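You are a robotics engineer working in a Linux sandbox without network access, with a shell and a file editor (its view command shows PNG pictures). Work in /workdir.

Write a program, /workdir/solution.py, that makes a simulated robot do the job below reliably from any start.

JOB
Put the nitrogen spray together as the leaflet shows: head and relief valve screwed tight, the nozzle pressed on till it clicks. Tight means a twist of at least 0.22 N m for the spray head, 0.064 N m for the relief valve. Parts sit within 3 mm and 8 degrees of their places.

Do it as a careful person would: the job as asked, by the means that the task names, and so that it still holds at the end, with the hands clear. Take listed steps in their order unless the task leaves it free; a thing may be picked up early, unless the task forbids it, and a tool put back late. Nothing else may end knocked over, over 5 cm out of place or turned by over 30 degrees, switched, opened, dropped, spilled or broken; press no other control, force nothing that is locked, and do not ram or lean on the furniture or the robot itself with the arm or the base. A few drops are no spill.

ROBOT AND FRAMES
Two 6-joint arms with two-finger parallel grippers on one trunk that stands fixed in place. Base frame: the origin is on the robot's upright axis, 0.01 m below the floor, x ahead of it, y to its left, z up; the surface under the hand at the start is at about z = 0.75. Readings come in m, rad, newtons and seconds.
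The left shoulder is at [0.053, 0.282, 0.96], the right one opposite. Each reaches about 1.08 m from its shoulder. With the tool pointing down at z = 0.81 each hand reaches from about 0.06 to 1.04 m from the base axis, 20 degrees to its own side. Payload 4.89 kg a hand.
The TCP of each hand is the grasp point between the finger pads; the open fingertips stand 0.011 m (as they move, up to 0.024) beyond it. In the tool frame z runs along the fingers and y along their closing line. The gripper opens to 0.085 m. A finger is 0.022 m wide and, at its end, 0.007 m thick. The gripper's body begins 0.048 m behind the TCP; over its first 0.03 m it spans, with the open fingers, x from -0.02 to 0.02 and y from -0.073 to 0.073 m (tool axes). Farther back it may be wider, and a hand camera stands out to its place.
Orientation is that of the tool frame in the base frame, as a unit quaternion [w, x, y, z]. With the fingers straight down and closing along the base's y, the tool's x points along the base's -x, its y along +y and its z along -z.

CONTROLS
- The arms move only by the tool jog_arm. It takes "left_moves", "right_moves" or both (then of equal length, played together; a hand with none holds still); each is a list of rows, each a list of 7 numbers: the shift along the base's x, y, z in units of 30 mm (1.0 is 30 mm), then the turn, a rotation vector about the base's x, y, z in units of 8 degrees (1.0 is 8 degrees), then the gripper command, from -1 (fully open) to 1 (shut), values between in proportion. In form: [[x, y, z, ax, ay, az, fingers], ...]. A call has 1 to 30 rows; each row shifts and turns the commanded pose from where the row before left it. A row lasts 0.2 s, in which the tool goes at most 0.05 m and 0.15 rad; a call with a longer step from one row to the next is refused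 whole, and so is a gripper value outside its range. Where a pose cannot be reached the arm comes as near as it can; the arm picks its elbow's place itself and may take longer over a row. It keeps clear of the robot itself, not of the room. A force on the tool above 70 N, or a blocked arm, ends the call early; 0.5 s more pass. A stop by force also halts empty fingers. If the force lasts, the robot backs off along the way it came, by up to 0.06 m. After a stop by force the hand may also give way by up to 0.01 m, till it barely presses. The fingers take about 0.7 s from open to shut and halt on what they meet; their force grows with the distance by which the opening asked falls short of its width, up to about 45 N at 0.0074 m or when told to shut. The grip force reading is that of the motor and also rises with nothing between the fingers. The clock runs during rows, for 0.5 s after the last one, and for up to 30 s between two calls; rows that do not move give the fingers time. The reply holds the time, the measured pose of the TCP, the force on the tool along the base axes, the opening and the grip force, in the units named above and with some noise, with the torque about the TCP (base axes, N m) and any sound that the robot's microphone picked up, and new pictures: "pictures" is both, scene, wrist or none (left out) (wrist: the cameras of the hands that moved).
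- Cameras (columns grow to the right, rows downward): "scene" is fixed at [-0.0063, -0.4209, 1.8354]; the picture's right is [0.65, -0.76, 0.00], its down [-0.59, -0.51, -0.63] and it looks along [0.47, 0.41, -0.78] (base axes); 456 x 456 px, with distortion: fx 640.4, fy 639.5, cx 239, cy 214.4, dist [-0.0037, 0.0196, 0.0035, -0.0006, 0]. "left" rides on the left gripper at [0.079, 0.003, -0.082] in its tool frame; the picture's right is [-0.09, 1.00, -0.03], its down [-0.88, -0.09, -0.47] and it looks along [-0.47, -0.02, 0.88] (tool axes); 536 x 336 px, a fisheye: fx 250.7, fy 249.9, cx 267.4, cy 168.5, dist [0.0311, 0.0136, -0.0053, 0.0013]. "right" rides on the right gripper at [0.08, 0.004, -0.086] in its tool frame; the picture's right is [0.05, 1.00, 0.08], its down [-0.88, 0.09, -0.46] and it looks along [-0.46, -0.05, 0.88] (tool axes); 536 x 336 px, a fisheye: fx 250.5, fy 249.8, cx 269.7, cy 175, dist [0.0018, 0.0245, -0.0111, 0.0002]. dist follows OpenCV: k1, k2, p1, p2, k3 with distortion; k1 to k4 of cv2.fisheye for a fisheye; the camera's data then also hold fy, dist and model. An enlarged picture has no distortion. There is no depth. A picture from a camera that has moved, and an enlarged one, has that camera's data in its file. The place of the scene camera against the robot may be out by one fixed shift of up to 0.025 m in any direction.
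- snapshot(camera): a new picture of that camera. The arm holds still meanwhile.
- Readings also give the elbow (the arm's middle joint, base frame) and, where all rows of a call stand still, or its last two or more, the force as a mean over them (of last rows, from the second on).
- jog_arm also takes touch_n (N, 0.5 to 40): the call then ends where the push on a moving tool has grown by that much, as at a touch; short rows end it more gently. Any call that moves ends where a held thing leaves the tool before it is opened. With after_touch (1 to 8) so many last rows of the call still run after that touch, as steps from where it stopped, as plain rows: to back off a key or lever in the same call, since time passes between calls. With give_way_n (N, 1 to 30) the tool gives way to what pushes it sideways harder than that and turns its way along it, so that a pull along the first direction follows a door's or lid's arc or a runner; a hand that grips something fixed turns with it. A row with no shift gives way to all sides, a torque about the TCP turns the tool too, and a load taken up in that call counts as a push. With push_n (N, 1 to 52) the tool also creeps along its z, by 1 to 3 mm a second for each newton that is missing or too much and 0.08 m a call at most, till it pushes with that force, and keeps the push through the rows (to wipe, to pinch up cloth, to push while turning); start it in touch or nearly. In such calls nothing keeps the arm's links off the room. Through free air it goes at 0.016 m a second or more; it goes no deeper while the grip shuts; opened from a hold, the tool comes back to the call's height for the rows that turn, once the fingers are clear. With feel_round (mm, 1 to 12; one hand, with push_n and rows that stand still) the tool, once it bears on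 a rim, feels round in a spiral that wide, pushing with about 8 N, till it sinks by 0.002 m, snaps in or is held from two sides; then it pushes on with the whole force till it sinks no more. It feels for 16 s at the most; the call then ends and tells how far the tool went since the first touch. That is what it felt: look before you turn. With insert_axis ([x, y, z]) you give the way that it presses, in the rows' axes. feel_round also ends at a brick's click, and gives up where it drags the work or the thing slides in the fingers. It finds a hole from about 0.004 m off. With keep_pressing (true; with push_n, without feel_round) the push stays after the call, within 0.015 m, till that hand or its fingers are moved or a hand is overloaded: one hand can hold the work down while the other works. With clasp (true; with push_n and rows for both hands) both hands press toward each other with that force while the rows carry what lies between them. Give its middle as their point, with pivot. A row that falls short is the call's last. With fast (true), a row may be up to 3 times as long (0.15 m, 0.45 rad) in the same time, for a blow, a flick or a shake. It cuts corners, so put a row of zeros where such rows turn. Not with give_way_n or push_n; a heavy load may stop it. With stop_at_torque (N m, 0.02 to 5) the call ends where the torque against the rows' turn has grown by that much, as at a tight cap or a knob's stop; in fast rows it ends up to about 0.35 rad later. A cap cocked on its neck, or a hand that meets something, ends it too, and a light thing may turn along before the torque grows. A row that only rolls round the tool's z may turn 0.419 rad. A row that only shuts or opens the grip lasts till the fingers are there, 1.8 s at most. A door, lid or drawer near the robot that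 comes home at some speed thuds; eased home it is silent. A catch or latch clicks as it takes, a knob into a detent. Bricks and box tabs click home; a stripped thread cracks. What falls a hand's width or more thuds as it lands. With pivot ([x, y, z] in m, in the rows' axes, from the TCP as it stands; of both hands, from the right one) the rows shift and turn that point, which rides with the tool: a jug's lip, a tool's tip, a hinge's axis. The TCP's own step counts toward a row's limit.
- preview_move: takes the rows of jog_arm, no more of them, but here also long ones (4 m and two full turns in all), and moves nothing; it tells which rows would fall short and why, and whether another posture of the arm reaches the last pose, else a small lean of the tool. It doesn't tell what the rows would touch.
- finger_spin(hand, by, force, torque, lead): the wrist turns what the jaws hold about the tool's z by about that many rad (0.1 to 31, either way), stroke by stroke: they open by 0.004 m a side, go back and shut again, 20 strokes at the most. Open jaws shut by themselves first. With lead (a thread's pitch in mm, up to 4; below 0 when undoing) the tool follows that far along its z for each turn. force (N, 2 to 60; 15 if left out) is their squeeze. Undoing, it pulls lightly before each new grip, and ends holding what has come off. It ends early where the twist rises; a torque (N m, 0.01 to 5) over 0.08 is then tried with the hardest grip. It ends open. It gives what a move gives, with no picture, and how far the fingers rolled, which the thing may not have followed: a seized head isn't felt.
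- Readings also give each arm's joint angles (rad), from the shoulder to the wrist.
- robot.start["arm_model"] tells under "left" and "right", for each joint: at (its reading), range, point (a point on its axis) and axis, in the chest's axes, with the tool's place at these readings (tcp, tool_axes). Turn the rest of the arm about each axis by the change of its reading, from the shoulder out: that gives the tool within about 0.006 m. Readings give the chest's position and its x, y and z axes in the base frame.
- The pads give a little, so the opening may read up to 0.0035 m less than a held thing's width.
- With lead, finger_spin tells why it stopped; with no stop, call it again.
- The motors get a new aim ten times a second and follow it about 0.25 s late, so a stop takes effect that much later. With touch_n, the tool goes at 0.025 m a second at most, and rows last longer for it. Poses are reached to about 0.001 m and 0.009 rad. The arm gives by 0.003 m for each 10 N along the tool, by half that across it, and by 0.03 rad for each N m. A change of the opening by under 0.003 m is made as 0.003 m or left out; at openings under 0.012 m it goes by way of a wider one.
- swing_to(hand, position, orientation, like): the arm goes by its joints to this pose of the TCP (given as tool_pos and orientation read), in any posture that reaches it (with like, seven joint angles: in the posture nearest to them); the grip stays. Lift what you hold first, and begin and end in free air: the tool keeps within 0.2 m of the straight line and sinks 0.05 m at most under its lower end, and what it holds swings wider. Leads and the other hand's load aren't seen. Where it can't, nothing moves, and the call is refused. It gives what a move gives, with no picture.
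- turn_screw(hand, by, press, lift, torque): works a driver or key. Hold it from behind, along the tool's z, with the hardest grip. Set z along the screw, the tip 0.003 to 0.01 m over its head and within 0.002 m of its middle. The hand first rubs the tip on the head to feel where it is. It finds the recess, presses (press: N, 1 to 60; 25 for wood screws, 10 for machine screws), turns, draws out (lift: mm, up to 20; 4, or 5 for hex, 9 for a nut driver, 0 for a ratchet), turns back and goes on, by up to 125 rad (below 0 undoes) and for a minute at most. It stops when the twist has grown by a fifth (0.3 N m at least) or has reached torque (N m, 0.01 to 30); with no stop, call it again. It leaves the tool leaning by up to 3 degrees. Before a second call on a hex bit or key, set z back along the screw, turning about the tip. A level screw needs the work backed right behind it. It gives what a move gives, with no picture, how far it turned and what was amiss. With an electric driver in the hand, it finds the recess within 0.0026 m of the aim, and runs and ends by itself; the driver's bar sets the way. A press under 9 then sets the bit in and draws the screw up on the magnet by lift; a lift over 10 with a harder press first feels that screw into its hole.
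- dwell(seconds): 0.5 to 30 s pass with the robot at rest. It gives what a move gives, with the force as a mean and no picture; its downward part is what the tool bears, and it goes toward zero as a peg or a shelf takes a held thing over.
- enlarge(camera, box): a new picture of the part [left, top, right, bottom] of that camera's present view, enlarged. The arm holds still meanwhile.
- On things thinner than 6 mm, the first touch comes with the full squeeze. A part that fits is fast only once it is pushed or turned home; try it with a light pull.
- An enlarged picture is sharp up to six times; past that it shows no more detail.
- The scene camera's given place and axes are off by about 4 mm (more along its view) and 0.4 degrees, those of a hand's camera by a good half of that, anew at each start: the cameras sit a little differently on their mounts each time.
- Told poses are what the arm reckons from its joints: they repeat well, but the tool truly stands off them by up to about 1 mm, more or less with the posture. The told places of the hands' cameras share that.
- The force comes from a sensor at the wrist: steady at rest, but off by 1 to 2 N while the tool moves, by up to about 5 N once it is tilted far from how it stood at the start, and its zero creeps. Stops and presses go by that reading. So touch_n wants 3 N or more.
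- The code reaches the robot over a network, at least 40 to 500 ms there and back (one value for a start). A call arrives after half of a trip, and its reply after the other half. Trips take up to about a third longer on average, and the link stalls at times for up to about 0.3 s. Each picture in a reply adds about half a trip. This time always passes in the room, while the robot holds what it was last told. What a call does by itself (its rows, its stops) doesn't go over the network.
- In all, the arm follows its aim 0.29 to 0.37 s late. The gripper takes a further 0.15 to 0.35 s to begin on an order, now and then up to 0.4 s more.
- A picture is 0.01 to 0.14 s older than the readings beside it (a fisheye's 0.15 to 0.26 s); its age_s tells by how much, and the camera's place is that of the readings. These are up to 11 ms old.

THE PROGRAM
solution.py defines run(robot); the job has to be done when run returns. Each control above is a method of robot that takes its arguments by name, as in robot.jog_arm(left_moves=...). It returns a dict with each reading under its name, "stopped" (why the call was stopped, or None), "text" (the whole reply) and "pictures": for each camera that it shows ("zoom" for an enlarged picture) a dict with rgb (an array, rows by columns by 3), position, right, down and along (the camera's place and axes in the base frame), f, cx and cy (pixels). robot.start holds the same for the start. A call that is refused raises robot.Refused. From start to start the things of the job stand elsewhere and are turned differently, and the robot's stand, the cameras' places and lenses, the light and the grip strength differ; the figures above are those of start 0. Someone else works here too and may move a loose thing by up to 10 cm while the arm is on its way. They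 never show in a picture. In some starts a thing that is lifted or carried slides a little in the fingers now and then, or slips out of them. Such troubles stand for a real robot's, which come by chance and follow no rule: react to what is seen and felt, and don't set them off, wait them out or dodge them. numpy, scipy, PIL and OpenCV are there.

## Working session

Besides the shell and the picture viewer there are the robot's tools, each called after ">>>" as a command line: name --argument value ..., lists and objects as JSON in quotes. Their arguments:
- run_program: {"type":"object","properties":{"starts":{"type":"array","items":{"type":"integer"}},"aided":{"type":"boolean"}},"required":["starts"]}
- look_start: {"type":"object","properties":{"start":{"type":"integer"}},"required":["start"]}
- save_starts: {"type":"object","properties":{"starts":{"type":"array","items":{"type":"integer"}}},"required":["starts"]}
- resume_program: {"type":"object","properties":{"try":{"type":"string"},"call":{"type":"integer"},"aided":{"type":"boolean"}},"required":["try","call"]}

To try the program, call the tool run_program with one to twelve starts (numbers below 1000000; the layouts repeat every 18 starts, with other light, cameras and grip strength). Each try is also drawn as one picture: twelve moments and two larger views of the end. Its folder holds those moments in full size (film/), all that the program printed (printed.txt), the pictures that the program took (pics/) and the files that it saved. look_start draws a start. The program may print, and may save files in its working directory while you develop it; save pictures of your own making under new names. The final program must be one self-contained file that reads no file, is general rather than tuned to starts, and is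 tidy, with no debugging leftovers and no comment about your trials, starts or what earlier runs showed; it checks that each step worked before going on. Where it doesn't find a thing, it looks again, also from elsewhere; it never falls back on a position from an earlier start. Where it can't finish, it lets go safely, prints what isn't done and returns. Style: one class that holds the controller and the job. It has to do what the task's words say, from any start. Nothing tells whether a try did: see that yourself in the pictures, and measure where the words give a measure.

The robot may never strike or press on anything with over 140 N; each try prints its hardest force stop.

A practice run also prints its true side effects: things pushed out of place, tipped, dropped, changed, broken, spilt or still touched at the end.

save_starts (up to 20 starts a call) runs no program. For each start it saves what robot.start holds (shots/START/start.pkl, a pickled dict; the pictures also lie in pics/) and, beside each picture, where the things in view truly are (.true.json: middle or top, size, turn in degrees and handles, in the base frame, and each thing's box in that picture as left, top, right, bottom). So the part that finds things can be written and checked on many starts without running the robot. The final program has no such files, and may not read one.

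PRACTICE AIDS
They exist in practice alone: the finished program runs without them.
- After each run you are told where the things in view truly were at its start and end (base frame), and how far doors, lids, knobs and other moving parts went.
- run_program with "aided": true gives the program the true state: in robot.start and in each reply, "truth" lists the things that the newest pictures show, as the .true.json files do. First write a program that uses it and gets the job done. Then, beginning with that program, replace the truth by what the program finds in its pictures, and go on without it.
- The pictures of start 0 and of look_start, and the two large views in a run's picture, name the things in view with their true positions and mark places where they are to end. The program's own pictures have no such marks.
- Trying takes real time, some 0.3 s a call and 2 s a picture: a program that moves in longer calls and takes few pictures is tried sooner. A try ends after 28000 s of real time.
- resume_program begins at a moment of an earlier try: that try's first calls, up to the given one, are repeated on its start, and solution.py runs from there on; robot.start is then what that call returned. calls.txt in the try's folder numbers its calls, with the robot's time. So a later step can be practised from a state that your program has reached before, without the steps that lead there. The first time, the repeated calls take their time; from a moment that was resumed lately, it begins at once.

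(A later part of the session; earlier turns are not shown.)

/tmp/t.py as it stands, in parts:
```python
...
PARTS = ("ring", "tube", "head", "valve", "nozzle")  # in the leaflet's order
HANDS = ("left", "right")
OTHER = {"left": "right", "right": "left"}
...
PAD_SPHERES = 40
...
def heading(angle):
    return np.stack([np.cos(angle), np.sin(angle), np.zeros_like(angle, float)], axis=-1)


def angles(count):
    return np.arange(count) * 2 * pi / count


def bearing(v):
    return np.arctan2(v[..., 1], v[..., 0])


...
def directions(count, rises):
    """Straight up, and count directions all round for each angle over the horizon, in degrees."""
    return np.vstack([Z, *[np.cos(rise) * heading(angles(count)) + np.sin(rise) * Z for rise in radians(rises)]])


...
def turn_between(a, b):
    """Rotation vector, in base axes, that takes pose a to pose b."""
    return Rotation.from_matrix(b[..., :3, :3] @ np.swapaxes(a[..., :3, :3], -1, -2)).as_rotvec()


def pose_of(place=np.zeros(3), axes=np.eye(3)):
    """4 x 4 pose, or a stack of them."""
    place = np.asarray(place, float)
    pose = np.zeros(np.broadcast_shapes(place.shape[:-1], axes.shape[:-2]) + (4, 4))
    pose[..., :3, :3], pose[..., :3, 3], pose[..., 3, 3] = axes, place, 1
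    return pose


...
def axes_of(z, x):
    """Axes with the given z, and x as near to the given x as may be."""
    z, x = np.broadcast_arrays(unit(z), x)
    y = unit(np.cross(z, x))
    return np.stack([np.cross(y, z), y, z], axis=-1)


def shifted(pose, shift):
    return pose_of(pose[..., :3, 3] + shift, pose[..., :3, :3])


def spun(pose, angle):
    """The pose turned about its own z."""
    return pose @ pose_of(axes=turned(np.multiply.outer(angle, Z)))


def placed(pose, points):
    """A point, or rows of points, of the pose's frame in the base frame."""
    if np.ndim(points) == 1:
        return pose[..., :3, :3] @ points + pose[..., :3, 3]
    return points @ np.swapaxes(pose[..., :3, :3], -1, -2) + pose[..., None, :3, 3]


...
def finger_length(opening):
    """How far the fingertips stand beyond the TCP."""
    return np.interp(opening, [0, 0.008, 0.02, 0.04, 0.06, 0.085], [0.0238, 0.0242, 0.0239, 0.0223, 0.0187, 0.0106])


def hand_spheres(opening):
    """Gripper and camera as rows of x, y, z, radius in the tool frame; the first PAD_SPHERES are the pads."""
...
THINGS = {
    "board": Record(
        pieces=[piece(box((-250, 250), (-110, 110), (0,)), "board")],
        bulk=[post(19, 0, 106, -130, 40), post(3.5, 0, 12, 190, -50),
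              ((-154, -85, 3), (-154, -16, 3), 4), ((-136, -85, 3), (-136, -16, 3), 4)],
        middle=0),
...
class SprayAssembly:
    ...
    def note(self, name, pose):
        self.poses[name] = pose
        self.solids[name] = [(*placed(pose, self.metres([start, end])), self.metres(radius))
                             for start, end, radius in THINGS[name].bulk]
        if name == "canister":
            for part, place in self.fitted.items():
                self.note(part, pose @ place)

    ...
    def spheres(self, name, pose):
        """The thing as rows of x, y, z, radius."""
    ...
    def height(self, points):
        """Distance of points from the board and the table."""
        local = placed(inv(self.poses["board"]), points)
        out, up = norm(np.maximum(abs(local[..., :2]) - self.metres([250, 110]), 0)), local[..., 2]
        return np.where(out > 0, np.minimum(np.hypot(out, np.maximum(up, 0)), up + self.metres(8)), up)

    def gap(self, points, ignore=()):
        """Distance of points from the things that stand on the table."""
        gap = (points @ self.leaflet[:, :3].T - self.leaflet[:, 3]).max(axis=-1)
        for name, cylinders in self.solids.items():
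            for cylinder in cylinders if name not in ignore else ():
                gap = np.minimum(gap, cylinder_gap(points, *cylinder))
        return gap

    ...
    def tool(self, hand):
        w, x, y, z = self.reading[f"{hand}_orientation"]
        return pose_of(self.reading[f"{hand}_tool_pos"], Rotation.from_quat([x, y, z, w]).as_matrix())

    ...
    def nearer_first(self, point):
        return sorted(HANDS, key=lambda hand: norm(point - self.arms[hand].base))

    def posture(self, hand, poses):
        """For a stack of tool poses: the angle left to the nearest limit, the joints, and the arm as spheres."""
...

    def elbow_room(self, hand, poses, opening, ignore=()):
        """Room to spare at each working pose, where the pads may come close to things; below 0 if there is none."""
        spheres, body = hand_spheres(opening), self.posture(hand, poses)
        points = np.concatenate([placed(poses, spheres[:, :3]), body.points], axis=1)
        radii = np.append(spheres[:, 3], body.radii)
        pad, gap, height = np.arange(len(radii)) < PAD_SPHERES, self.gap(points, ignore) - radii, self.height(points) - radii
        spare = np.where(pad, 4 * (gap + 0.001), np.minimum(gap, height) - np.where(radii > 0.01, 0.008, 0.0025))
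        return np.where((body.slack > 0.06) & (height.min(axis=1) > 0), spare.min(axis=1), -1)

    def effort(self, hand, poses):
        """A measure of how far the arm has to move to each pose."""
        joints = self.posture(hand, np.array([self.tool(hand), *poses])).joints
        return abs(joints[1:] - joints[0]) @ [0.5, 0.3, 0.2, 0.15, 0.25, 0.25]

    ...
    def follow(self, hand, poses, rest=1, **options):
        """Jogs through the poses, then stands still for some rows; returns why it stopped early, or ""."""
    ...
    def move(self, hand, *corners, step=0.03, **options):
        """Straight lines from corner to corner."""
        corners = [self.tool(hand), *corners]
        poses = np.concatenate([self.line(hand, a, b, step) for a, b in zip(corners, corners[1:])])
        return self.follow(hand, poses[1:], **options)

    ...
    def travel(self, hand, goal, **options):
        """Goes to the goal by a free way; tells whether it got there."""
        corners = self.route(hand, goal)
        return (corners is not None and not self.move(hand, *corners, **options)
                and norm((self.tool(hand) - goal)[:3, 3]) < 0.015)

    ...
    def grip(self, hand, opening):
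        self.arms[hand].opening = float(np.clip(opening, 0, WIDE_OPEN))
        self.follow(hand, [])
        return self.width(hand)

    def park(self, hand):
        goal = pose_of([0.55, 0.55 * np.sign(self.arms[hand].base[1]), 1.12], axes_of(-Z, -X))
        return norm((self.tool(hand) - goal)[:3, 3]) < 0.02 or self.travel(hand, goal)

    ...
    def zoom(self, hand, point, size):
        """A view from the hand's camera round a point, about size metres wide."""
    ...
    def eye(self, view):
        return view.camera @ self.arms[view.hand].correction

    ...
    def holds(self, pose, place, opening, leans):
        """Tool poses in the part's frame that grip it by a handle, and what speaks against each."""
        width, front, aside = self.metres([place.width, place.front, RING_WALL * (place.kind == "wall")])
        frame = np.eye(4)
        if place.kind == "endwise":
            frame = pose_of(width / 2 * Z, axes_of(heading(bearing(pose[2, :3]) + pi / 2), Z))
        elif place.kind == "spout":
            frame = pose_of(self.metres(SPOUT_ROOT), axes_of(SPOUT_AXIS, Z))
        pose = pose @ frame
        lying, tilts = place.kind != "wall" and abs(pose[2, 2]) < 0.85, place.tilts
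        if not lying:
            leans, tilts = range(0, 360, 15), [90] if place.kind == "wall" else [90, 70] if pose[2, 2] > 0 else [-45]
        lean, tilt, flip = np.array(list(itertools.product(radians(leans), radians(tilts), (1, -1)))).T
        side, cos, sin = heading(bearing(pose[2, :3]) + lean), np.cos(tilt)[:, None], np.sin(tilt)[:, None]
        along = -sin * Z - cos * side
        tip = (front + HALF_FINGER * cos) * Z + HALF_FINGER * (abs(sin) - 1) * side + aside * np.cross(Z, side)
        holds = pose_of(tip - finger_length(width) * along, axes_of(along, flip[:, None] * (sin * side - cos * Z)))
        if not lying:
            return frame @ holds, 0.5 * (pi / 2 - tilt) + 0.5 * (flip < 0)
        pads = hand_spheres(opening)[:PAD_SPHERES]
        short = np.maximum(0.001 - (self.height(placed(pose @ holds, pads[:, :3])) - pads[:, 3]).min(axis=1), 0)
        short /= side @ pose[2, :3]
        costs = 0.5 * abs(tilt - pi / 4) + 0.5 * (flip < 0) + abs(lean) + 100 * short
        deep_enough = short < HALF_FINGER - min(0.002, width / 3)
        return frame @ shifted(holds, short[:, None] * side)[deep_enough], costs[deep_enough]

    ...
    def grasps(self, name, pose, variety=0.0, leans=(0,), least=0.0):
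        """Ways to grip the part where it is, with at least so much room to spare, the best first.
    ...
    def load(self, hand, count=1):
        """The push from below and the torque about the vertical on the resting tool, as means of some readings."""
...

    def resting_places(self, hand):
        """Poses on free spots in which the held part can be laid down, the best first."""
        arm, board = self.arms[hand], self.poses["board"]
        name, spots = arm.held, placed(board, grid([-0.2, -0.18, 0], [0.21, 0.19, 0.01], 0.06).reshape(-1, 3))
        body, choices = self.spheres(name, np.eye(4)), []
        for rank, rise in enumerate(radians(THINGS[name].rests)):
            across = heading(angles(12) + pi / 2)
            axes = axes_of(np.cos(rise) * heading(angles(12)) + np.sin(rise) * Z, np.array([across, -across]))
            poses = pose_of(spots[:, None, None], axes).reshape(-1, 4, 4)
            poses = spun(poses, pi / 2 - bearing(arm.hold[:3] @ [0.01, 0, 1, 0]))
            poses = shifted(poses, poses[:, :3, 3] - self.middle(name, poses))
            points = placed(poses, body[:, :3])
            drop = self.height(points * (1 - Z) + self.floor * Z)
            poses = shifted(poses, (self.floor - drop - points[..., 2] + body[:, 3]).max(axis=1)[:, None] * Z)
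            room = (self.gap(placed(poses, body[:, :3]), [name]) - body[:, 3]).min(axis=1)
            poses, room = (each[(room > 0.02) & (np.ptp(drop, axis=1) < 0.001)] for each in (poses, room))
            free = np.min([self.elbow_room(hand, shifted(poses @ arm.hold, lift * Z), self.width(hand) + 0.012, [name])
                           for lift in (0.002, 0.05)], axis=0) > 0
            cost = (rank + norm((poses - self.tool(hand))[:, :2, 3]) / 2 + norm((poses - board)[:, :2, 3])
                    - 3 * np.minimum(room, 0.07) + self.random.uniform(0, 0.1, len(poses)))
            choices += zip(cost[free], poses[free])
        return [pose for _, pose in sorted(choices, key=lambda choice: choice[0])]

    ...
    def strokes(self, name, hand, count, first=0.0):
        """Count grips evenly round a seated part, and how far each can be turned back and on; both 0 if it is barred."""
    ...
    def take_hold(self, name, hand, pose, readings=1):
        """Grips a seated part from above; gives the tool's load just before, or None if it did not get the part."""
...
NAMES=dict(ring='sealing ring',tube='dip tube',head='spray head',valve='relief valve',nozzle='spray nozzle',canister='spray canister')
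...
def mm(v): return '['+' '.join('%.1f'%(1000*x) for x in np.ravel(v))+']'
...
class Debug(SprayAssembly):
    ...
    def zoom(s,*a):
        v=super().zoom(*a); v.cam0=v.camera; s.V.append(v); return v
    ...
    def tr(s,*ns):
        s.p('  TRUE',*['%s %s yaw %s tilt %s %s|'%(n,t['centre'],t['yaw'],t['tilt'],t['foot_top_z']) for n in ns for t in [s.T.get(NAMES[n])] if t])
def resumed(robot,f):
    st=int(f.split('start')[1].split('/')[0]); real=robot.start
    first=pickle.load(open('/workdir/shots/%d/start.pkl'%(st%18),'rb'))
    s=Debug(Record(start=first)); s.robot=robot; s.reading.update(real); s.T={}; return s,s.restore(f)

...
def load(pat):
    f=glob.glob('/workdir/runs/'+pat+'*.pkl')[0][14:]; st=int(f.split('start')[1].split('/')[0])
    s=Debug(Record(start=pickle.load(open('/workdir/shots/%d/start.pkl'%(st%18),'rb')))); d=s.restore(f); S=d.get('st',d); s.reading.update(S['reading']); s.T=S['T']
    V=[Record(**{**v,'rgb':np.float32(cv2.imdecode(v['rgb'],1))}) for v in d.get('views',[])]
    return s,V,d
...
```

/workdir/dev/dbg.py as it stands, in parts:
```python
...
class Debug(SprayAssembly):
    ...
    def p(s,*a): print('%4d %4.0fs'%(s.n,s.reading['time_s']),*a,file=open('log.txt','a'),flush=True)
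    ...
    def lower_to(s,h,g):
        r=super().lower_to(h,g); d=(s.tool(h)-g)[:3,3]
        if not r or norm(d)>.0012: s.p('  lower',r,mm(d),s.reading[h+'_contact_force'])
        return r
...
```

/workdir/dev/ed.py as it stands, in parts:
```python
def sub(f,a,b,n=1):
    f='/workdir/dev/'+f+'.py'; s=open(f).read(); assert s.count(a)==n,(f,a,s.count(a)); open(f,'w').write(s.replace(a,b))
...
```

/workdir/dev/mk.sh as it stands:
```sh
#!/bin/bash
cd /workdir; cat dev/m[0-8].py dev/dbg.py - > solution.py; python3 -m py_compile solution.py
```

```bash
cd /workdir; ls runs/031_start14/state_*; sed -n '250,253p;382,385p' runs/031_start14/calls.txt | cut -c1-120; cat > dev/t2.py <<'E'

def undo(robot,f,name,step,push,count):
    s,_=resumed(robot,f)
    try:
        grips=(2,pi/2) if name=='head' else (72,)
        hand=s.nearer_first(s.poses[name][:3,3])[0]
        poses,back,on=s.strokes(name,hand,*grips)
        free=s.take_hold(name,hand,poses[np.minimum(back,on+1).argmax()],8)
        s.tr('canister','head','valve')
        s.follow(hand,[],rest=5,push_n=push); t0=s.tool(hand); out=[]
        for k in range(count):
            s.follow(hand,[spun(s.tool(hand),radians(step))],rest=0,push_n=push)
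            out.append('%.0f:%.0f'%(-np.degrees(turn_between(t0,s.tool(hand))[2]),100*(s.load(hand).torque-free.torque)))
        print(name,step,' '.join(out))
        s.zoom(hand,s.poses[name][:3,3],.2); s.tr('canister','head','valve')
    except Exception: print(traceback.format_exc(limit=-2))
E
(cat dev/t2.py; echo "def run(robot): undo(robot,'031_start14/state_251.pkl','head',-1,45,30)") | dev/mk.sh
```

```text
runs/031_start14/state_102.pkl
runs/031_start14/state_127.pkl
runs/031_start14/state_170.pkl
runs/031_start14/state_251.pkl
runs/031_start14/state_282.pkl
runs/031_start14/state_383.pkl
runs/031_start14/state_411.pkl
runs/031_start14/state_429.pkl
250 606.7 s jog_arm
251 607.0 s enlarge
252 609.2 s jog_arm
253 612.6 s jog_arm
382 893.4 s jog_arm
383 893.7 s enlarge
384 898.8 s jog_arm
385 900.7 s jog_arm
```

>>> resume_program --try "031_start14" --call 251 --aided true

```text
start 14: the program ran to its end; ended at 663 s after 46 calls; force stops 0; side effects: cryo head is still touched; cryo head was turned back after it was tightened; picture: runs/032_start14/film.png
truly, at the start (base frame, m): sealing ring middle [0.747, 0.026, 0.76], turned -97.0 degrees; dip tube middle [0.886, -0.048, 0.759], turned -4.0 degrees; spray head middle [0.824, 0.126, 0.776], turned 2.0 degrees; relief valve middle [0.791, -0.021, 0.758], turned 157.0 degrees; spray nozzle middle [0.679, -0.138, 0.747], turned -44.0 degrees; spray canister middle [0.772, -0.11, 0.806], turned -81.0 degrees; yellow lead middle [0.55, 0.434, 0.745]; black plug middle [0.666, 0.46, 0.749], turned -135.0 degrees; black lead middle [0.775, 0.427, 0.745]
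truly, at the end (base frame, m): sealing ring middle [0.776, -0.105, 0.85], turned -122.0 degrees; dip tube middle [0.777, -0.105, 0.825], turned -19.0 degrees; spray head middle [0.779, -0.11, 0.878], turned -165.0 degrees; relief valve middle [0.792, -0.022, 0.758], turned -124.0 degrees; spray nozzle middle [0.679, -0.138, 0.747], turned -44.0 degrees; spray canister middle [0.777, -0.106, 0.806], turned -115.0 degrees; nitrogen spray board middle [0.81, -0.104, 0.794], turned -81.0 degrees; nitrogen spray leaflet middle [1.045, 0.015, 0.867], turned -86.0 degrees; yellow plug middle [0.597, 0.529, 0.749], turned -50.0 degrees; yellow plug middle [0.632, 0.52, 0.749], turned -31.0 degrees; yellow lead middle [0.55, 0.434, 0.745]; black plug middle [0.666, 0.46, 0.749], turned -135.0 degrees; black plug middle [0.747, 0.54, 0.749], turned 171.0 degrees
head -1 -0:-25 -1:-25 -2:-26 -3:-23 -4:-16 -6:-15 -6:-12 -7:-12 -9:-9 -10:-3 -11:-6 -12:-8 -13:-8 -14:-8 -15:-11 -16:-12 -17:-9 -17:-9 -18:-7 -20:-10 -21:-10 -22:-9 -22:-6 -24:-7 -25:-8 -26:-8 -26:-7 -27:-7 -29:-8 -30:-8
```

```bash
cd /workdir; tail -3 runs/032_start14/log.txt | cut -c1-200; (cat dev/t2.py; echo "def run(robot): undo(robot,'031_start14/state_251.pkl','head',1,45,40)") | dev/mk.sh
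```

```text
   3  612s    01_track [0.56, 0.62] [0.2 -0.1] -0.2deg (-117.0, 0)
  14  628s   TRUE canister [0.775, -0.107, 0.806] yaw -117.0 tilt 0 [0.75, 0.862]| head [0.774, -0.111, 0.878] yaw 165.0 tilt 0 [0.852, 0.904]| valve [0.792, -0.022, 0.758] yaw -124.0 tilt 92 [0.748, 
  46  663s   TRUE canister [0.777, -0.106, 0.806] yaw -115.0 tilt 0 [0.75, 0.862]| head [0.779, -0.11, 0.878] yaw -165.0 tilt 0 [0.852, 0.904]| valve [0.792, -0.022, 0.758] yaw -124.0 tilt 92 [0.748, 
```

>>> resume_program --try "031_start14" --call 251 --aided true

```text
start 14: the program ran to its end; ended at 674 s after 56 calls; force stops 0; side effects: cryo head is still touched; picture: runs/033_start14/film.png
truly, at the start (base frame, m): sealing ring middle [0.747, 0.026, 0.76], turned -97.0 degrees; dip tube middle [0.886, -0.048, 0.759], turned -4.0 degrees; spray head middle [0.824, 0.126, 0.776], turned 2.0 degrees; relief valve middle [0.791, -0.021, 0.758], turned 157.0 degrees; spray nozzle middle [0.679, -0.138, 0.747], turned -44.0 degrees; spray canister middle [0.772, -0.11, 0.806], turned -81.0 degrees; yellow lead middle [0.55, 0.434, 0.745]; black plug middle [0.666, 0.46, 0.749], turned -135.0 degrees; black lead middle [0.775, 0.427, 0.745]
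truly, at the end (base frame, m): sealing ring middle [0.777, -0.105, 0.85], turned -162.0 degrees; spray head middle [0.774, -0.109, 0.878], turned 126.0 degrees; relief valve middle [0.792, -0.022, 0.758], turned -124.0 degrees; spray nozzle middle [0.679, -0.138, 0.747], turned -44.0 degrees; spray canister middle [0.777, -0.106, 0.806], turned -149.0 degrees; nitrogen spray board middle [0.81, -0.104, 0.794], turned -81.0 degrees; nitrogen spray leaflet middle [1.045, 0.015, 0.867], turned -86.0 degrees; yellow plug middle [0.597, 0.529, 0.749], turned -50.0 degrees; yellow plug middle [0.632, 0.52, 0.749], turned -31.0 degrees; yellow lead middle [0.55, 0.434, 0.745]; black plug middle [0.666, 0.46, 0.749], turned -135.0 degrees; black plug middle [0.747, 0.54, 0.749], turned 171.0 degrees
head 1 0:29 1:36 2:42 3:45 4:52 5:29 6:53 7:52 8:67 9:59 10:65 11:72 12:72 13:71 14:71 15:72 16:73 16:74 18:80 19:74 19:70 20:82 21:71 23:80 24:69 24:79 25:73 27:71 28:65 28:78 30:80 31:72 32:77 33:78 34:67 35:76 36:70 36:77 38:82 39:69
```

```bash
cd /workdir; (cat dev/t2.py; echo "def run(robot): undo(robot,'031_start14/state_383.pkl','valve',-1,11,45)") | dev/mk.sh
```

```text
(no output)
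```

>>> resume_program --try "031_start14" --call 383 --aided true

```text
start 14: the program ran to its end; ended at 973 s after 60 calls; force stops 0; side effects: cryo valve is still touched; picture: runs/034_start14/film.png
truly, at the start (base frame, m): sealing ring middle [0.747, 0.026, 0.76], turned -97.0 degrees; dip tube middle [0.886, -0.048, 0.759], turned -4.0 degrees; spray head middle [0.824, 0.126, 0.776], turned 2.0 degrees; relief valve middle [0.791, -0.021, 0.758], turned 157.0 degrees; spray nozzle middle [0.679, -0.138, 0.747], turned -44.0 degrees; spray canister middle [0.772, -0.11, 0.806], turned -81.0 degrees; yellow lead middle [0.55, 0.434, 0.745]; black plug middle [0.666, 0.46, 0.749], turned -135.0 degrees; black lead middle [0.775, 0.427, 0.745]
truly, at the end (base frame, m): sealing ring middle [0.778, -0.1, 0.85], turned -131.0 degrees; spray head middle [0.777, -0.106, 0.878], turned 161.0 degrees; relief valve middle [0.794, -0.107, 0.905], turned 170.0 degrees; spray nozzle middle [0.679, -0.138, 0.747], turned -44.0 degrees; spray canister middle [0.778, -0.101, 0.806], turned -122.0 degrees; nitrogen spray board middle [0.81, -0.103, 0.794], turned -81.0 degrees; nitrogen spray leaflet middle [1.045, 0.015, 0.867], turned -86.0 degrees; yellow plug middle [0.597, 0.529, 0.749], turned -50.0 degrees; yellow plug middle [0.632, 0.52, 0.749], turned -31.0 degrees; yellow lead middle [0.55, 0.434, 0.745]; black plug middle [0.666, 0.46, 0.749], turned -135.0 degrees; black plug middle [0.747, 0.54, 0.749], turned 171.0 degrees
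valve -1 -1:-8 -2:-10 -3:-10 -4:-12 -5:-13 -5:-12 -6:-12 -7:-13 -9:-13 -10:-11 -11:-12 -12:-12 -13:-11 -13:-9 -15:-11 -16:-12 -17:-9 -18:-10 -19:-8 -20:-8 -21:-8 -22:-9 -23:-9 -24:-8 -24:-5 -26:-6 -27:-7 -28:-5 -29:-6 -30:-5 -31:-4 -32:-4 -33:-5 -34:-4 -35:-1 -36:-5 -37:-2 -38:0 -39:-2 -40:-5 -41:-4 -42:-4 -43:-1 -44:-1 -45:-3
```

```bash
cd /workdir; tail -2 runs/034_start14/log.txt | cut -c1-250; (cat dev/t2.py; echo "def run(robot): undo(robot,'031_start14/state_383.pkl','valve',2,25,40)") | dev/mk.sh
```

```text
  13  921s   TRUE canister [0.778, -0.1, 0.806] yaw -127.0 tilt 0 [0.75, 0.863]| head [0.776, -0.104, 0.878] yaw 155.0 tilt 0 [0.852, 0.905]| valve [0.793, -0.107, 0.906] yaw 125.0 tilt 0 [0.895, 0.916]|
  60  973s   TRUE canister [0.778, -0.101, 0.806] yaw -122.0 tilt 0 [0.75, 0.863]| head [0.777, -0.106, 0.878] yaw 161.0 tilt 0 [0.852, 0.904]| valve [0.794, -0.107, 0.905] yaw 170.0 tilt 0 [0.895, 0.916]|
```

>>> resume_program --try "031_start14" --call 383 --aided true

```text
start 14: the program ran to its end; ended at 970 s after 56 calls; force stops 0; side effects: cryo head is still touched; cryo valve is still touched; picture: runs/035_start14/film.png
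truly, at the start (base frame, m): sealing ring middle [0.747, 0.026, 0.76], turned -97.0 degrees; dip tube middle [0.886, -0.048, 0.759], turned -4.0 degrees; spray head middle [0.824, 0.126, 0.776], turned 2.0 degrees; relief valve middle [0.791, -0.021, 0.758], turned 157.0 degrees; spray nozzle middle [0.679, -0.138, 0.747], turned -44.0 degrees; spray canister middle [0.772, -0.11, 0.806], turned -81.0 degrees; yellow lead middle [0.55, 0.434, 0.745]; black plug middle [0.666, 0.46, 0.749], turned -135.0 degrees; black lead middle [0.775, 0.427, 0.745]
truly, at the end (base frame, m): sealing ring middle [0.788, -0.088, 0.85], turned 179.0 degrees; spray head middle [0.784, -0.09, 0.878], turned 106.0 degrees; relief valve middle [0.793, -0.105, 0.905], turned 76.0 degrees; spray nozzle middle [0.679, -0.138, 0.747], turned -44.0 degrees; spray canister middle [0.788, -0.088, 0.806], turned -169.0 degrees; nitrogen spray board middle [0.81, -0.103, 0.794], turned -81.0 degrees; nitrogen spray leaflet middle [1.045, 0.015, 0.867], turned -86.0 degrees; yellow plug middle [0.597, 0.529, 0.749], turned -50.0 degrees; yellow plug middle [0.632, 0.52, 0.749], turned -31.0 degrees; yellow lead middle [0.55, 0.434, 0.745]; black plug middle [0.666, 0.46, 0.749], turned -135.0 degrees; black plug middle [0.747, 0.54, 0.749], turned 171.0 degrees
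valve 2 2:-6 4:-9 6:-4 8:-3 10:6 12:20 13:22 16:27 18:17 19:25 21:36 23:30 25:22 28:12 29:31 32:22 33:27 35:34 37:35 39:39 41:29 43:24 45:31 47:34 49:41 51:30 53:37 55:24 57:39 59:45 61:44 63:49 65:48 67:39 69:46 71:39 73:45 75:46 77:35 80:28
```

```bash
cd /workdir; (cat dev/t2.py; echo "def run(robot): undo(robot,'031_start14/state_383.pkl','valve',-4,8,28)") | dev/mk.sh
```

```text
(no output)
```

>>> resume_program --try "031_start14" --call 383 --aided true

```text
start 14: the program ran to its end; ended at 956 s after 44 calls; force stops 0; side effects: cryo valve is still touched; picture: runs/036_start14/film.png
truly, at the start (base frame, m): sealing ring middle [0.747, 0.026, 0.76], turned -97.0 degrees; dip tube middle [0.886, -0.048, 0.759], turned -4.0 degrees; spray head middle [0.824, 0.126, 0.776], turned 2.0 degrees; relief valve middle [0.791, -0.021, 0.758], turned 157.0 degrees; spray nozzle middle [0.679, -0.138, 0.747], turned -44.0 degrees; spray canister middle [0.772, -0.11, 0.806], turned -81.0 degrees; yellow lead middle [0.55, 0.434, 0.745]; black plug middle [0.666, 0.46, 0.749], turned -135.0 degrees; black lead middle [0.775, 0.427, 0.745]
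truly, at the end (base frame, m): sealing ring middle [0.777, -0.099, 0.85], turned -134.0 degrees; spray head middle [0.776, -0.105, 0.878], turned 158.0 degrees; relief valve middle [0.793, -0.106, 0.906], turned -122.0 degrees; spray nozzle middle [0.679, -0.138, 0.747], turned -44.0 degrees; spray canister middle [0.778, -0.1, 0.806], turned -125.0 degrees; nitrogen spray board middle [0.81, -0.103, 0.794], turned -81.0 degrees; nitrogen spray leaflet middle [1.045, 0.015, 0.867], turned -86.0 degrees; yellow plug middle [0.597, 0.529, 0.749], turned -50.0 degrees; yellow plug middle [0.632, 0.52, 0.749], turned -31.0 degrees; yellow lead middle [0.55, 0.434, 0.745]; black plug middle [0.666, 0.46, 0.749], turned -135.0 degrees; black plug middle [0.747, 0.54, 0.749], turned 171.0 degrees
valve -4 -4:-8 -8:-9 -12:-11 -16:-8 -20:-6 -24:1 -28:-2 -32:1 -36:-2 -40:-1 -44:0 -48:1 -52:-2 -56:1 -60:-1 -64:0 -68:0 -72:1 -76:-1 -80:-1 -84:0 -88:-2 -92:-1 -96:-1 -100:-2 -104:1 -108:-1 -112:0
```

```bash
cd /workdir; cat > dev/t2.py <<'E'

def undo(robot,f,name,plan):
    s,_=resumed(robot,f)
    try:
        grips=(2,pi/2) if name=='head' else (72,)
        hand=s.nearer_first(s.poses[name][:3,3])[0]
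        poses,back,on=s.strokes(name,hand,*grips)
        free=s.take_hold(name,hand,poses[np.minimum(back,on+1).argmax()],8)
        s.tr('canister','head','valve'); t0=s.tool(hand)
        for step,push,count in plan:
            s.follow(hand,[],rest=5,push_n=push); out=[]
            for k in range(count):
                s.follow(hand,[spun(s.tool(hand),radians(step))],rest=0,push_n=push)
                out.append('%.0f:%.0f'%(-np.degrees(turn_between(t0,s.tool(hand))[2]),100*(s.load(hand).torque-free.torque)))
            print(name,step,' '.join(out),mm((s.tool(hand)-t0)[:3,3]),s.news)
            s.zoom(hand,s.poses[name][:3,3],.2); print([s.T[NAMES[n]]['yaw'] for n in ('canister','head','valve')])
    except Exception: print(traceback.format_exc(limit=-2))
E
(cat dev/t2.py; echo "def run(robot): undo(robot,'031_start14/state_383.pkl','valve',[(2,11,22),(-5,6,24)])") | dev/mk.sh
```

```text
(no output)
```

>>> resume_program --try "031_start14" --call 383 --aided true

```text
start 14: the program ran to its end; ended at 977 s after 63 calls; force stops 0; side effects: cryo valve is still touched; picture: runs/037_start14/film.png
truly, at the start (base frame, m): sealing ring middle [0.747, 0.026, 0.76], turned -97.0 degrees; dip tube middle [0.886, -0.048, 0.759], turned -4.0 degrees; spray head middle [0.824, 0.126, 0.776], turned 2.0 degrees; relief valve middle [0.791, -0.021, 0.758], turned 157.0 degrees; spray nozzle middle [0.679, -0.138, 0.747], turned -44.0 degrees; spray canister middle [0.772, -0.11, 0.806], turned -81.0 degrees; yellow lead middle [0.55, 0.434, 0.745]; black plug middle [0.666, 0.46, 0.749], turned -135.0 degrees; black lead middle [0.775, 0.427, 0.745]
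truly, at the end (base frame, m): sealing ring middle [0.78, -0.096, 0.85], turned -148.0 degrees; spray head middle [0.777, -0.101, 0.878], turned 143.0 degrees; relief valve middle [0.793, -0.107, 0.906], turned -142.0 degrees; spray nozzle middle [0.679, -0.138, 0.747], turned -44.0 degrees; spray canister middle [0.78, -0.097, 0.806], turned -138.0 degrees; nitrogen spray board middle [0.81, -0.103, 0.794], turned -81.0 degrees; nitrogen spray leaflet middle [1.045, 0.015, 0.867], turned -86.0 degrees; yellow plug middle [0.597, 0.529, 0.749], turned -50.0 degrees; yellow plug middle [0.632, 0.52, 0.749], turned -31.0 degrees; yellow lead middle [0.55, 0.434, 0.745]; black plug middle [0.666, 0.46, 0.749], turned -135.0 degrees; black plug middle [0.747, 0.54, 0.749], turned 171.0 degrees
valve 2 2:8 4:5 6:4 8:6 10:8 12:5 14:8 16:8 18:16 20:8 21:18 24:20 25:18 28:16 29:20 32:14 33:25 36:14 38:12 39:18 42:22 44:20 [0.1 0.4 -1.8] 
[-140.0, 141.0, 111.0]
valve -5 39:-10 34:-6 29:-11 24:-12 19:-11 14:-8 9:-5 4:-2 -1:-2 -6:-5 -11:-2 -16:-2 -21:-4 -26:-2 -31:-2 -36:-2 -41:-4 -46:-2 -51:-2 -56:-2 -61:-5 -66:-1 -71:-4 -76:-2 [0.2 0.2 -1.9] 
[-138.0, 143.0, -142.0]
```

```bash
cd /workdir/dev; cat off.py o.sh ed.py chk.py
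```

```text
import glob,sys
def load(pat):
    f=glob.glob('/workdir/runs/'+pat+'*.pkl')[0][14:]; st=int(f.split('start')[1].split('/')[0])
    s=Debug(Record(start=pickle.load(open('/workdir/shots/%d/start.pkl'%(st%18),'rb')))); d=s.restore(f); S=d.get('st',d); s.reading.update(S['reading']); s.T=S['T']
    V=[Record(**{**v,'rgb':np.float32(cv2.imdecode(v['rgb'],1))}) for v in d.get('views',[])]
    return s,V,d
def tile(ims,n,f='a'):
    ims=list(ims)
    while len(ims)%n: ims.append(ims[0]*0)
    cv2.imwrite(f'/workdir/view/{f}.png',np.vstack([np.hstack(ims[i:i+n]) for i in range(0,len(ims),n)])[...,::-1])
class Mock:
    """kinematic stand-in: no vision"""
    Refused=KeyboardInterrupt
    def __init__(m,s): m.s=s; m.turn=0
    def jog_arm(m,**a):
        s=m.s; h='left' if 'left_moves' in a else 'right'; P=s.tool(h); r=dict(stopped=None,text='left',time_s=s.reading['time_s']+1)
        for row in a[h+'_moves']:
            assert norm(np.array(row[:3]))*.03<.05 and norm(np.array(row[3:6]))*radians(8)<.15,row
            P=pose_of(P[:3,3]+.03*np.array(row[:3]),turned(radians(8)*np.array(row[3:6]))@P[:3,:3])
            if 'push_n' in a: m.turn-=row[5]*8
            if 'stop_at_torque' in a and m.turn>700: r['stopped']='torque grew'; break
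        q=Rotation.from_matrix(P[:3,:3]).as_quat(); w=(1-row[6])/2*.085
        r.update({h+'_tool_pos':P[:3,3],h+'_orientation':[q[3],*q[:3]],h+'_gripper_width':w or m.w,h+'_contact_force':[0,0,a.get('push_n',0)],h+'_wrist_torque':[0,0,max(m.turn-700,0)*.02*(w==0)]})
        if a.get('push_n')==35: r['text']='heard: snap'
        return r
def mocked(s):
    m=s.robot=Mock(s); s.zoom=lambda *a: Record(hand=a[0]); s.dump=lambda *a,**k:''; s.track_canister=lambda v,n=1:v
    def fit(n,p,*a,**k): f=Record(pose=p,match=.9); s.fits.append((n,f,True)); return f
    s.fit=fit; s.close_views=lambda *a:[1,2]; co=s.close_on
    def close_on(h,w): m.w=w; return co(h,w)
    s.close_on=close_on; s.p=lambda *a: print(s.n,*[str(x)[:150] for x in a]); s.tr=lambda *a:0; s.state=lambda:0
    return m
#!/bin/bash
cd /workdir; cat dev/m[0-8].py dev/dbg.py dev/off.py - > /tmp/t.py; mkdir -p /tmp/off; cd /tmp/off; python3 /tmp/t.py
def sub(f,a,b,n=1):
    f='/workdir/dev/'+f+'.py'; s=open(f).read(); assert s.count(a)==n,(f,a,s.count(a)); open(f,'w').write(s.replace(a,b))
def redef(f,name,new):
    import re
    f='/workdir/dev/'+f+'.py'; s=open(f).read()
    m=re.search(r'^( *)def '+name+r'\(.*?(?=^\1(def |# -|@|[A-Z#])|\Z)',s,re.S|re.M); assert m,name
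    tail=m.group(0)[len(m.group(0).rstrip('\n')):]
    open(f,'w').write(s[:m.start()]+(new.strip('\n')+tail if new else '')+s[m.end():])
import multiprocessing as mp
def one(g):
    f=g[14:-4]; s,V,d=load(f); s.close_views=lambda *a:V[-3:] if len(V)>1 else []; n=d['name']; t=time.time()
    r=SprayAssembly.inspect(s,n,d['near'],d['expected']); T=s.T.get(NAMES[n])
    e=norm(placed(s.poses[n],s.metres(CEN[n]))-T['centre'])*1000 if r and T else -1
    old=[l for l in open(g.rsplit('/',1)[0]+'/log.txt') if f.split('/')[1] in l][0].split()
    return f,bool(r),old[3],round(e,1),round(max([x.match for k,x,full in s.fits if full and k==n]+[0]),2),round(time.time()-t,1)
def check(pat):
    with mp.Pool(8) as p: R=p.map(one,sorted(glob.glob('/workdir/runs/'+pat)))
    print(len(R),'cases'); [print(r) for r in R if not r[1] or r[2]!='True' or r[4]<.6 or (r[3]>3 and int(r[0].split('/')[1][:2])<7)]
```

```bash
cd /workdir/dev; mkdir -p bak2; cp m*.py dbg.py bak2/; python3 - <<'E'
from ed import *
sub('m4','''    def resting_places(self, hand):''','''    def shoves(self, name):
        """Hands, poses and shifts with which shut fingertips can push a part into the open; the best first."""
        body, middle = self.spheres(name, self.poses[name]), self.middle(name, self.poses[name])
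        off, radii, pads, choices = body[:, :3] - middle, body[:, 3], hand_spheres(0)[:PAD_SPHERES], []
        axes = axes_of(-directions(12, (65, 45))[:, None], heading(angles(8))).reshape(-1, 3, 3)
        for way in heading(angles(16)):
            room = (self.gap(body[:, :3] + np.linspace(0, 0.05, 6)[:, None, None] * way, [name]) - radii).min(axis=1)
            if room.min() < min(room[0], 0) - 0.001 or room[-1] < room[0] + 0.003:
                continue
            behind = (off @ way - radii)[abs(off @ np.cross(way, Z)) < radii + 0.014].min() - 0.017
            poses = pose_of(middle + behind * way - finger_length(0) * axes[:, :, 2], axes)
            poses = shifted(poses, (0.0015 - self.pad_height(poses, 0))[:, None] * Z)
            for hand in HANDS:
                spare = np.min([self.elbow_room(hand, shifted(poses, on * way + lift * Z), 0, [name] if on else [])
                                for on, lift in ((0, 0.05), (0, 0), (0.03, 0), (0.06, 0), (0.06, 0.05))], axis=0)
                cost = 0.1 * self.effort(hand, poses) - 30 * room[-1] - 60 * np.minimum(spare, 0.01)
                choices += [(cost[k], hand, poses[k], 0.06 * way) for k in np.flatnonzero(spare > 0)]
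        return [choice[1:] for choice in sorted(choices, key=lambda choice: choice[0])]

    def shove(self, name):
        """Pushes a part that is too hemmed in to be gripped into the open."""
        for hand, pose, shift in self.shoves(name)[:4]:
            self.park(OTHER[hand])
            self.grip(hand, 0)
            if self.travel(hand, shifted(pose, 0.05 * Z)):
                if self.lower_to(hand, pose):
                    self.move(hand, shifted(pose, shift), step=0.004, touch_n=5)
                    self.note(name, shifted(self.poses[name], 0.8 * (self.tool(hand) - pose)[:3, 3]))
                self.rise(hand, 0.05)
                return

    def resting_places(self, hand):''')
sub('m4',"off, radii, pads, choices = body[:, :3] - middle, body[:, 3], hand_spheres(0)[:PAD_SPHERES], []","off, radii, choices = body[:, :3] - middle, body[:, 3], []")
sub('m4','''        pads = hand_spheres(opening)[:PAD_SPHERES]
        short = np.maximum(0.001 - (self.height(placed(pose @ holds, pads[:, :3])) - pads[:, 3]).min(axis=1), 0)
        short /= side @ pose[2, :3]
''','''        short = np.maximum(0.001 - self.pad_height(pose @ holds, opening), 0) / (side @ pose[2, :3])
''')
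sub('m1','''    def elbow_room(self''','''    def pad_height(self, poses, opening):
        pads = hand_spheres(opening)[:PAD_SPHERES]
        return (self.height(placed(poses, pads[:, :3])) - pads[:, 3]).min(axis=1)

    def elbow_room(self''')
E
cat > cramp.py <<'E'
import multiprocessing as mp
def job(k):
    rng=np.random.default_rng(k); st=[5,6,7,8,9,10,11,12,13,14,15,17][k%12]; name=['nozzle','valve','tube','ring','head'][(k//12)%5]
    fs=sorted(glob.glob('/workdir/runs/031_start%d/*pick_%s.pkl'%(st,name)))[0]
    s,V,d=load(fs[14:-4]); body=s.spheres(name,np.eye(4))
    while True:
        rise=radians(THINGS[name].rests[0]); a=rng.uniform(0,2*pi)
        P=pose_of(s.poses['canister'][:3,3]+rng.uniform(-.16,.16,3)*[1,1,0],axes_of(np.cos(rise)*heading(a)+np.sin(rise)*Z,heading(a+pi/2)*rng.choice([1,-1])))
        pts=placed(P,body[:,:3]); P=shifted(P,(s.floor-s.height(pts*(1-Z)+s.floor*Z)-pts[:,2]+body[:,3]).max()*Z)
        g=(s.gap(placed(P,body[:,:3]),[name])-body[:,3]).min()
        if 0<g<.03: break
    s.note(name,P); t=time.time()
    def G(P): return len(s.grasps(name,P)) or len(s.grasps(name,P,0,range(-40,41,10),-.003))
    n=G(P)
    if n: return name,g,'ok'
    t=time.time(); S=s.shoves(name); t=time.time()-t
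    if not S: return name,g,'NO SHOVE',st,t
    P2=shifted(P,.8*S[0][2])
    return name,g,'shove ok' if G(P2) else 'shove then none',st,t
with mp.Pool(2) as p: R=p.map(job,range(240))
import collections
print(sorted(collections.Counter((r[0],r[2]) for r in R).items()))
print([(r[0],round(r[1]*1000),r[2],r[3],round(r[4],1)) for r in R if r[2]!='ok'][:14])
E
time ./o.sh < cramp.py
```

```text
[(('head', 'NO SHOVE'), 2), (('head', 'ok'), 45), (('head', 'shove ok'), 1), (('nozzle', 'NO SHOVE'), 3), (('nozzle', 'ok'), 42), (('nozzle', 'shove ok'), 3), (('ring', 'NO SHOVE'), 1), (('ring', 'ok'), 43), (('ring', 'shove then none'), 4), (('tube', 'ok'), 48), (('valve', 'NO SHOVE'), 2), (('valve', 'ok'), 41), (('valve', 'shove ok'), 5)]
[('nozzle', 7, 'shove ok', 9, 0.6), ('nozzle', 1, 'NO SHOVE', 13, 0.7), ('valve', 8, 'shove ok', 8, 1.3), ('valve', 10, 'shove ok', 15, 1.2), ('ring', 23, 'shove then none', 17, 0.8), ('head', 28, 'NO SHOVE', 7, 0.9), ('nozzle', 10, 'NO SHOVE', 8, 0.8), ('nozzle', 1, 'shove ok', 10, 1.0), ('nozzle', 26, 'shove ok', 15, 0.8), ('valve', 17, 'NO SHOVE', 5, 1.5), ('valve', 3, 'shove ok', 17, 0.6), ('ring', 22, 'shove then none', 7, 1.2), ('ring', 8, 'shove then none', 10, 1.0), ('head', 4, 'shove ok', 10, 1.0)]
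real	0m31.352s
user	0m59.017s
sys	0m0.299s
```

```bash
cd /workdir/dev; python3 - <<'E'
s=open('cramp.py').read()
s=s.replace("    if not S: return","    t=(mm(placed(inv(s.poses['board']),s.middle(name,P))[:2]),mm(placed(inv(s.poses['board']),s.poses['canister'][:3,3])[:2]),mm((s.middle(name,P)-s.poses['canister'][:3,3])[:2]),[n for n in s.solids if n!=name and (s.gap(placed(P,body[:,:3]),[m for m in s.solids if m!=n])-body[:,3]).min()<.05],round(np.degrees(bearing(s.poses['board'][:3,0]))))\n    if not S: return")
s=s[:s.index("print([(r[0]")]+"[print(r[0],round(r[1]*1000),*r[2:]) for r in R if 'ok' not in r[2]]\n"
open('cramp.py','w').write(s)
E
./o.sh < cramp.py
```

```text
[(('head', 'NO SHOVE'), 2), (('head', 'ok'), 45), (('head', 'shove ok'), 1), (('nozzle', 'NO SHOVE'), 3), (('nozzle', 'ok'), 42), (('nozzle', 'shove ok'), 3), (('ring', 'NO SHOVE'), 1), (('ring', 'ok'), 43), (('ring', 'shove then none'), 4), (('tube', 'ok'), 48), (('valve', 'NO SHOVE'), 2), (('valve', 'ok'), 41), (('valve', 'shove ok'), 5)]
nozzle 1 NO SHOVE 13 ('[-34.0 -15.8]', '[1.2 -42.3]', '[-27.3 -34.7]', ['canister', 'tube'], 89)
ring 23 shove then none 17 ('[-7.4 -120.9]', '[1.1 -39.4]', '[81.2 -11.1]', ['canister'], 88)
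head 28 NO SHOVE 7 ('[14.0 -197.4]', '[-0.4 -40.9]', '[155.1 25.3]', ['valve'], 94)
nozzle 10 NO SHOVE 8 ('[-55.7 1.8]', '[-3.6 -45.0]', '[-37.7 -59.1]', ['canister', 'tube'], 99)
valve 17 NO SHOVE 5 ('[-64.8 -177.3]', '[-2.2 -41.8]', '[140.1 -51.5]', ['nozzle'], 95)
ring 22 shove then none 7 ('[44.0 -181.8]', '[0.5 -40.5]', '[137.9 53.3]', ['valve'], 94)
ring 8 shove then none 10 ('[92.0 -157.6]', '[0.7 -39.5]', '[109.1 101.8]', ['nozzle'], 95)
head 25 NO SHOVE 17 ('[78.6 -196.7]', '[0.9 -39.7]', '[159.5 72.6]', ['valve'], 88)
valve 8 NO SHOVE 15 ('[-86.3 37.0]', '[-1.4 -41.0]', '[-78.8 -84.1]', ['board'], 89)
ring 2 shove then none 5 ('[-36.2 -180.8]', '[0.2 -37.7]', '[145.6 -24.8]', ['nozzle'], 95)
ring 5 NO SHOVE 14 ('[-80.7 1.6]', '[1.1 -36.2]', '[24.8 86.7]', ['board', 'canister', 'valve'], -81)
nozzle 3 NO SHOVE 5 ('[-107.6 17.0]', '[1.8 -43.0]', '[-51.0 -113.9]', ['board'], 95)
```

```bash
cd /workdir/dev; ./o.sh <<'E'
for st in [5,6,7,8,9,10,11,12,13,14,15,17]:
    s,V,d=load(sorted(glob.glob('/workdir/runs/031_start%d/*pick_ring.pkl'%st))[0][14:-4])
    xs=np.arange(.7,1.1,.005); out=[]
    for y in (0,.1,.25):
        P=pose_of(np.stack([xs,0*xs+y,0*xs+s.floor+.075],1),axes_of(-Z,-X)); out.append(xs[s.posture('left',P).slack>.06].max())
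    print(st,np.round(out,3),{n:s.poses[n][:2,3].round(2).tolist() for n in ('canister',*PARTS)})
a=s.arms['left']; print(a.base,a.offset,a.upper,a.fore,a.link,a.length)
E
```

```text
5 [0.865 0.91  0.955] {'canister': [0.76, 0.12], 'ring': [0.79, -0.02], 'tube': [0.71, 0.01], 'head': [0.62, 0.2], 'valve': [0.75, 0.22], 'nozzle': [0.86, 0.13]}
6 [0.865 0.91  0.955] {'canister': [0.69, 0.0], 'ring': [0.65, 0.14], 'tube': [0.8, -0.02], 'head': [0.77, 0.1], 'valve': [0.71, -0.04], 'nozzle': [0.64, -0.18]}
7 [0.87  0.91  0.955] {'canister': [0.77, -0.05], 'ring': [0.78, -0.19], 'tube': [0.73, -0.14], 'head': [0.65, 0.12], 'valve': [0.86, -0.04], 'nozzle': [0.79, 0.1]}
8 [0.865 0.91  0.955] {'canister': [0.74, 0.18], 'ring': [0.77, 0.04], 'tube': [0.59, 0.35], 'head': [0.64, 0.31], 'valve': [0.74, 0.31], 'nozzle': [0.73, 0.22]}
9 [0.865 0.91  0.955] {'canister': [0.7, 0.01], 'ring': [0.66, 0.15], 'tube': [0.81, -0.04], 'head': [0.77, 0.04], 'valve': [0.57, 0.06], 'nozzle': [0.67, -0.17]}
10 [0.865 0.91  0.955] {'canister': [0.78, -0.04], 'ring': [0.81, -0.18], 'tube': [0.6, -0.09], 'head': [0.71, -0.08], 'valve': [0.82, 0.17], 'nozzle': [0.89, -0.01]}
11 [0.87  0.91  0.955] {'canister': [0.74, -0.1], 'ring': [0.73, -0.24], 'tube': [0.58, -0.06], 'head': [0.64, 0.04], 'valve': [0.83, 0.03], 'nozzle': [0.69, 0.03]}
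12 [0.865 0.91  0.955] {'canister': [0.67, 0.06], 'ring': [0.69, 0.19], 'tube': [0.82, 0.01], 'head': [0.73, -0.16], 'valve': [0.58, 0.06], 'nozzle': [0.53, -0.15]}
13 [0.865 0.91  0.95 ] {'canister': [0.79, -0.06], 'ring': [0.8, -0.2], 'tube': [0.68, -0.1], 'head': [0.69, -0.13], 'valve': [0.87, -0.14], 'nozzle': [0.81, 0.06]}
14 [0.865 0.91  0.955] {'canister': [0.77, -0.11], 'ring': [0.75, 0.03], 'tube': [0.89, 0.0], 'head': [0.82, 0.12], 'valve': [0.8, -0.02], 'nozzle': [0.68, -0.11]}
15 [0.865 0.91  0.955] {'canister': [0.78, 0.01], 'ring': [0.79, -0.13], 'tube': [0.7, -0.07], 'head': [0.68, -0.0], 'valve': [0.82, 0.11], 'nozzle': [0.86, -0.1]}
17 [0.87  0.91  0.955] {'canister': [0.81, -0.04], 'ring': [0.82, -0.19], 'tube': [0.65, -0.23], 'head': [0.71, 0.0], 'valve': [0.91, 0.06], 'nozzle': [0.75, 0.02]}
[0.0599 0.42   0.96  ] -0.13399375999999996 0.42499085636462525 0.3919635718269747 0.09999883517665235 0.24204872
```

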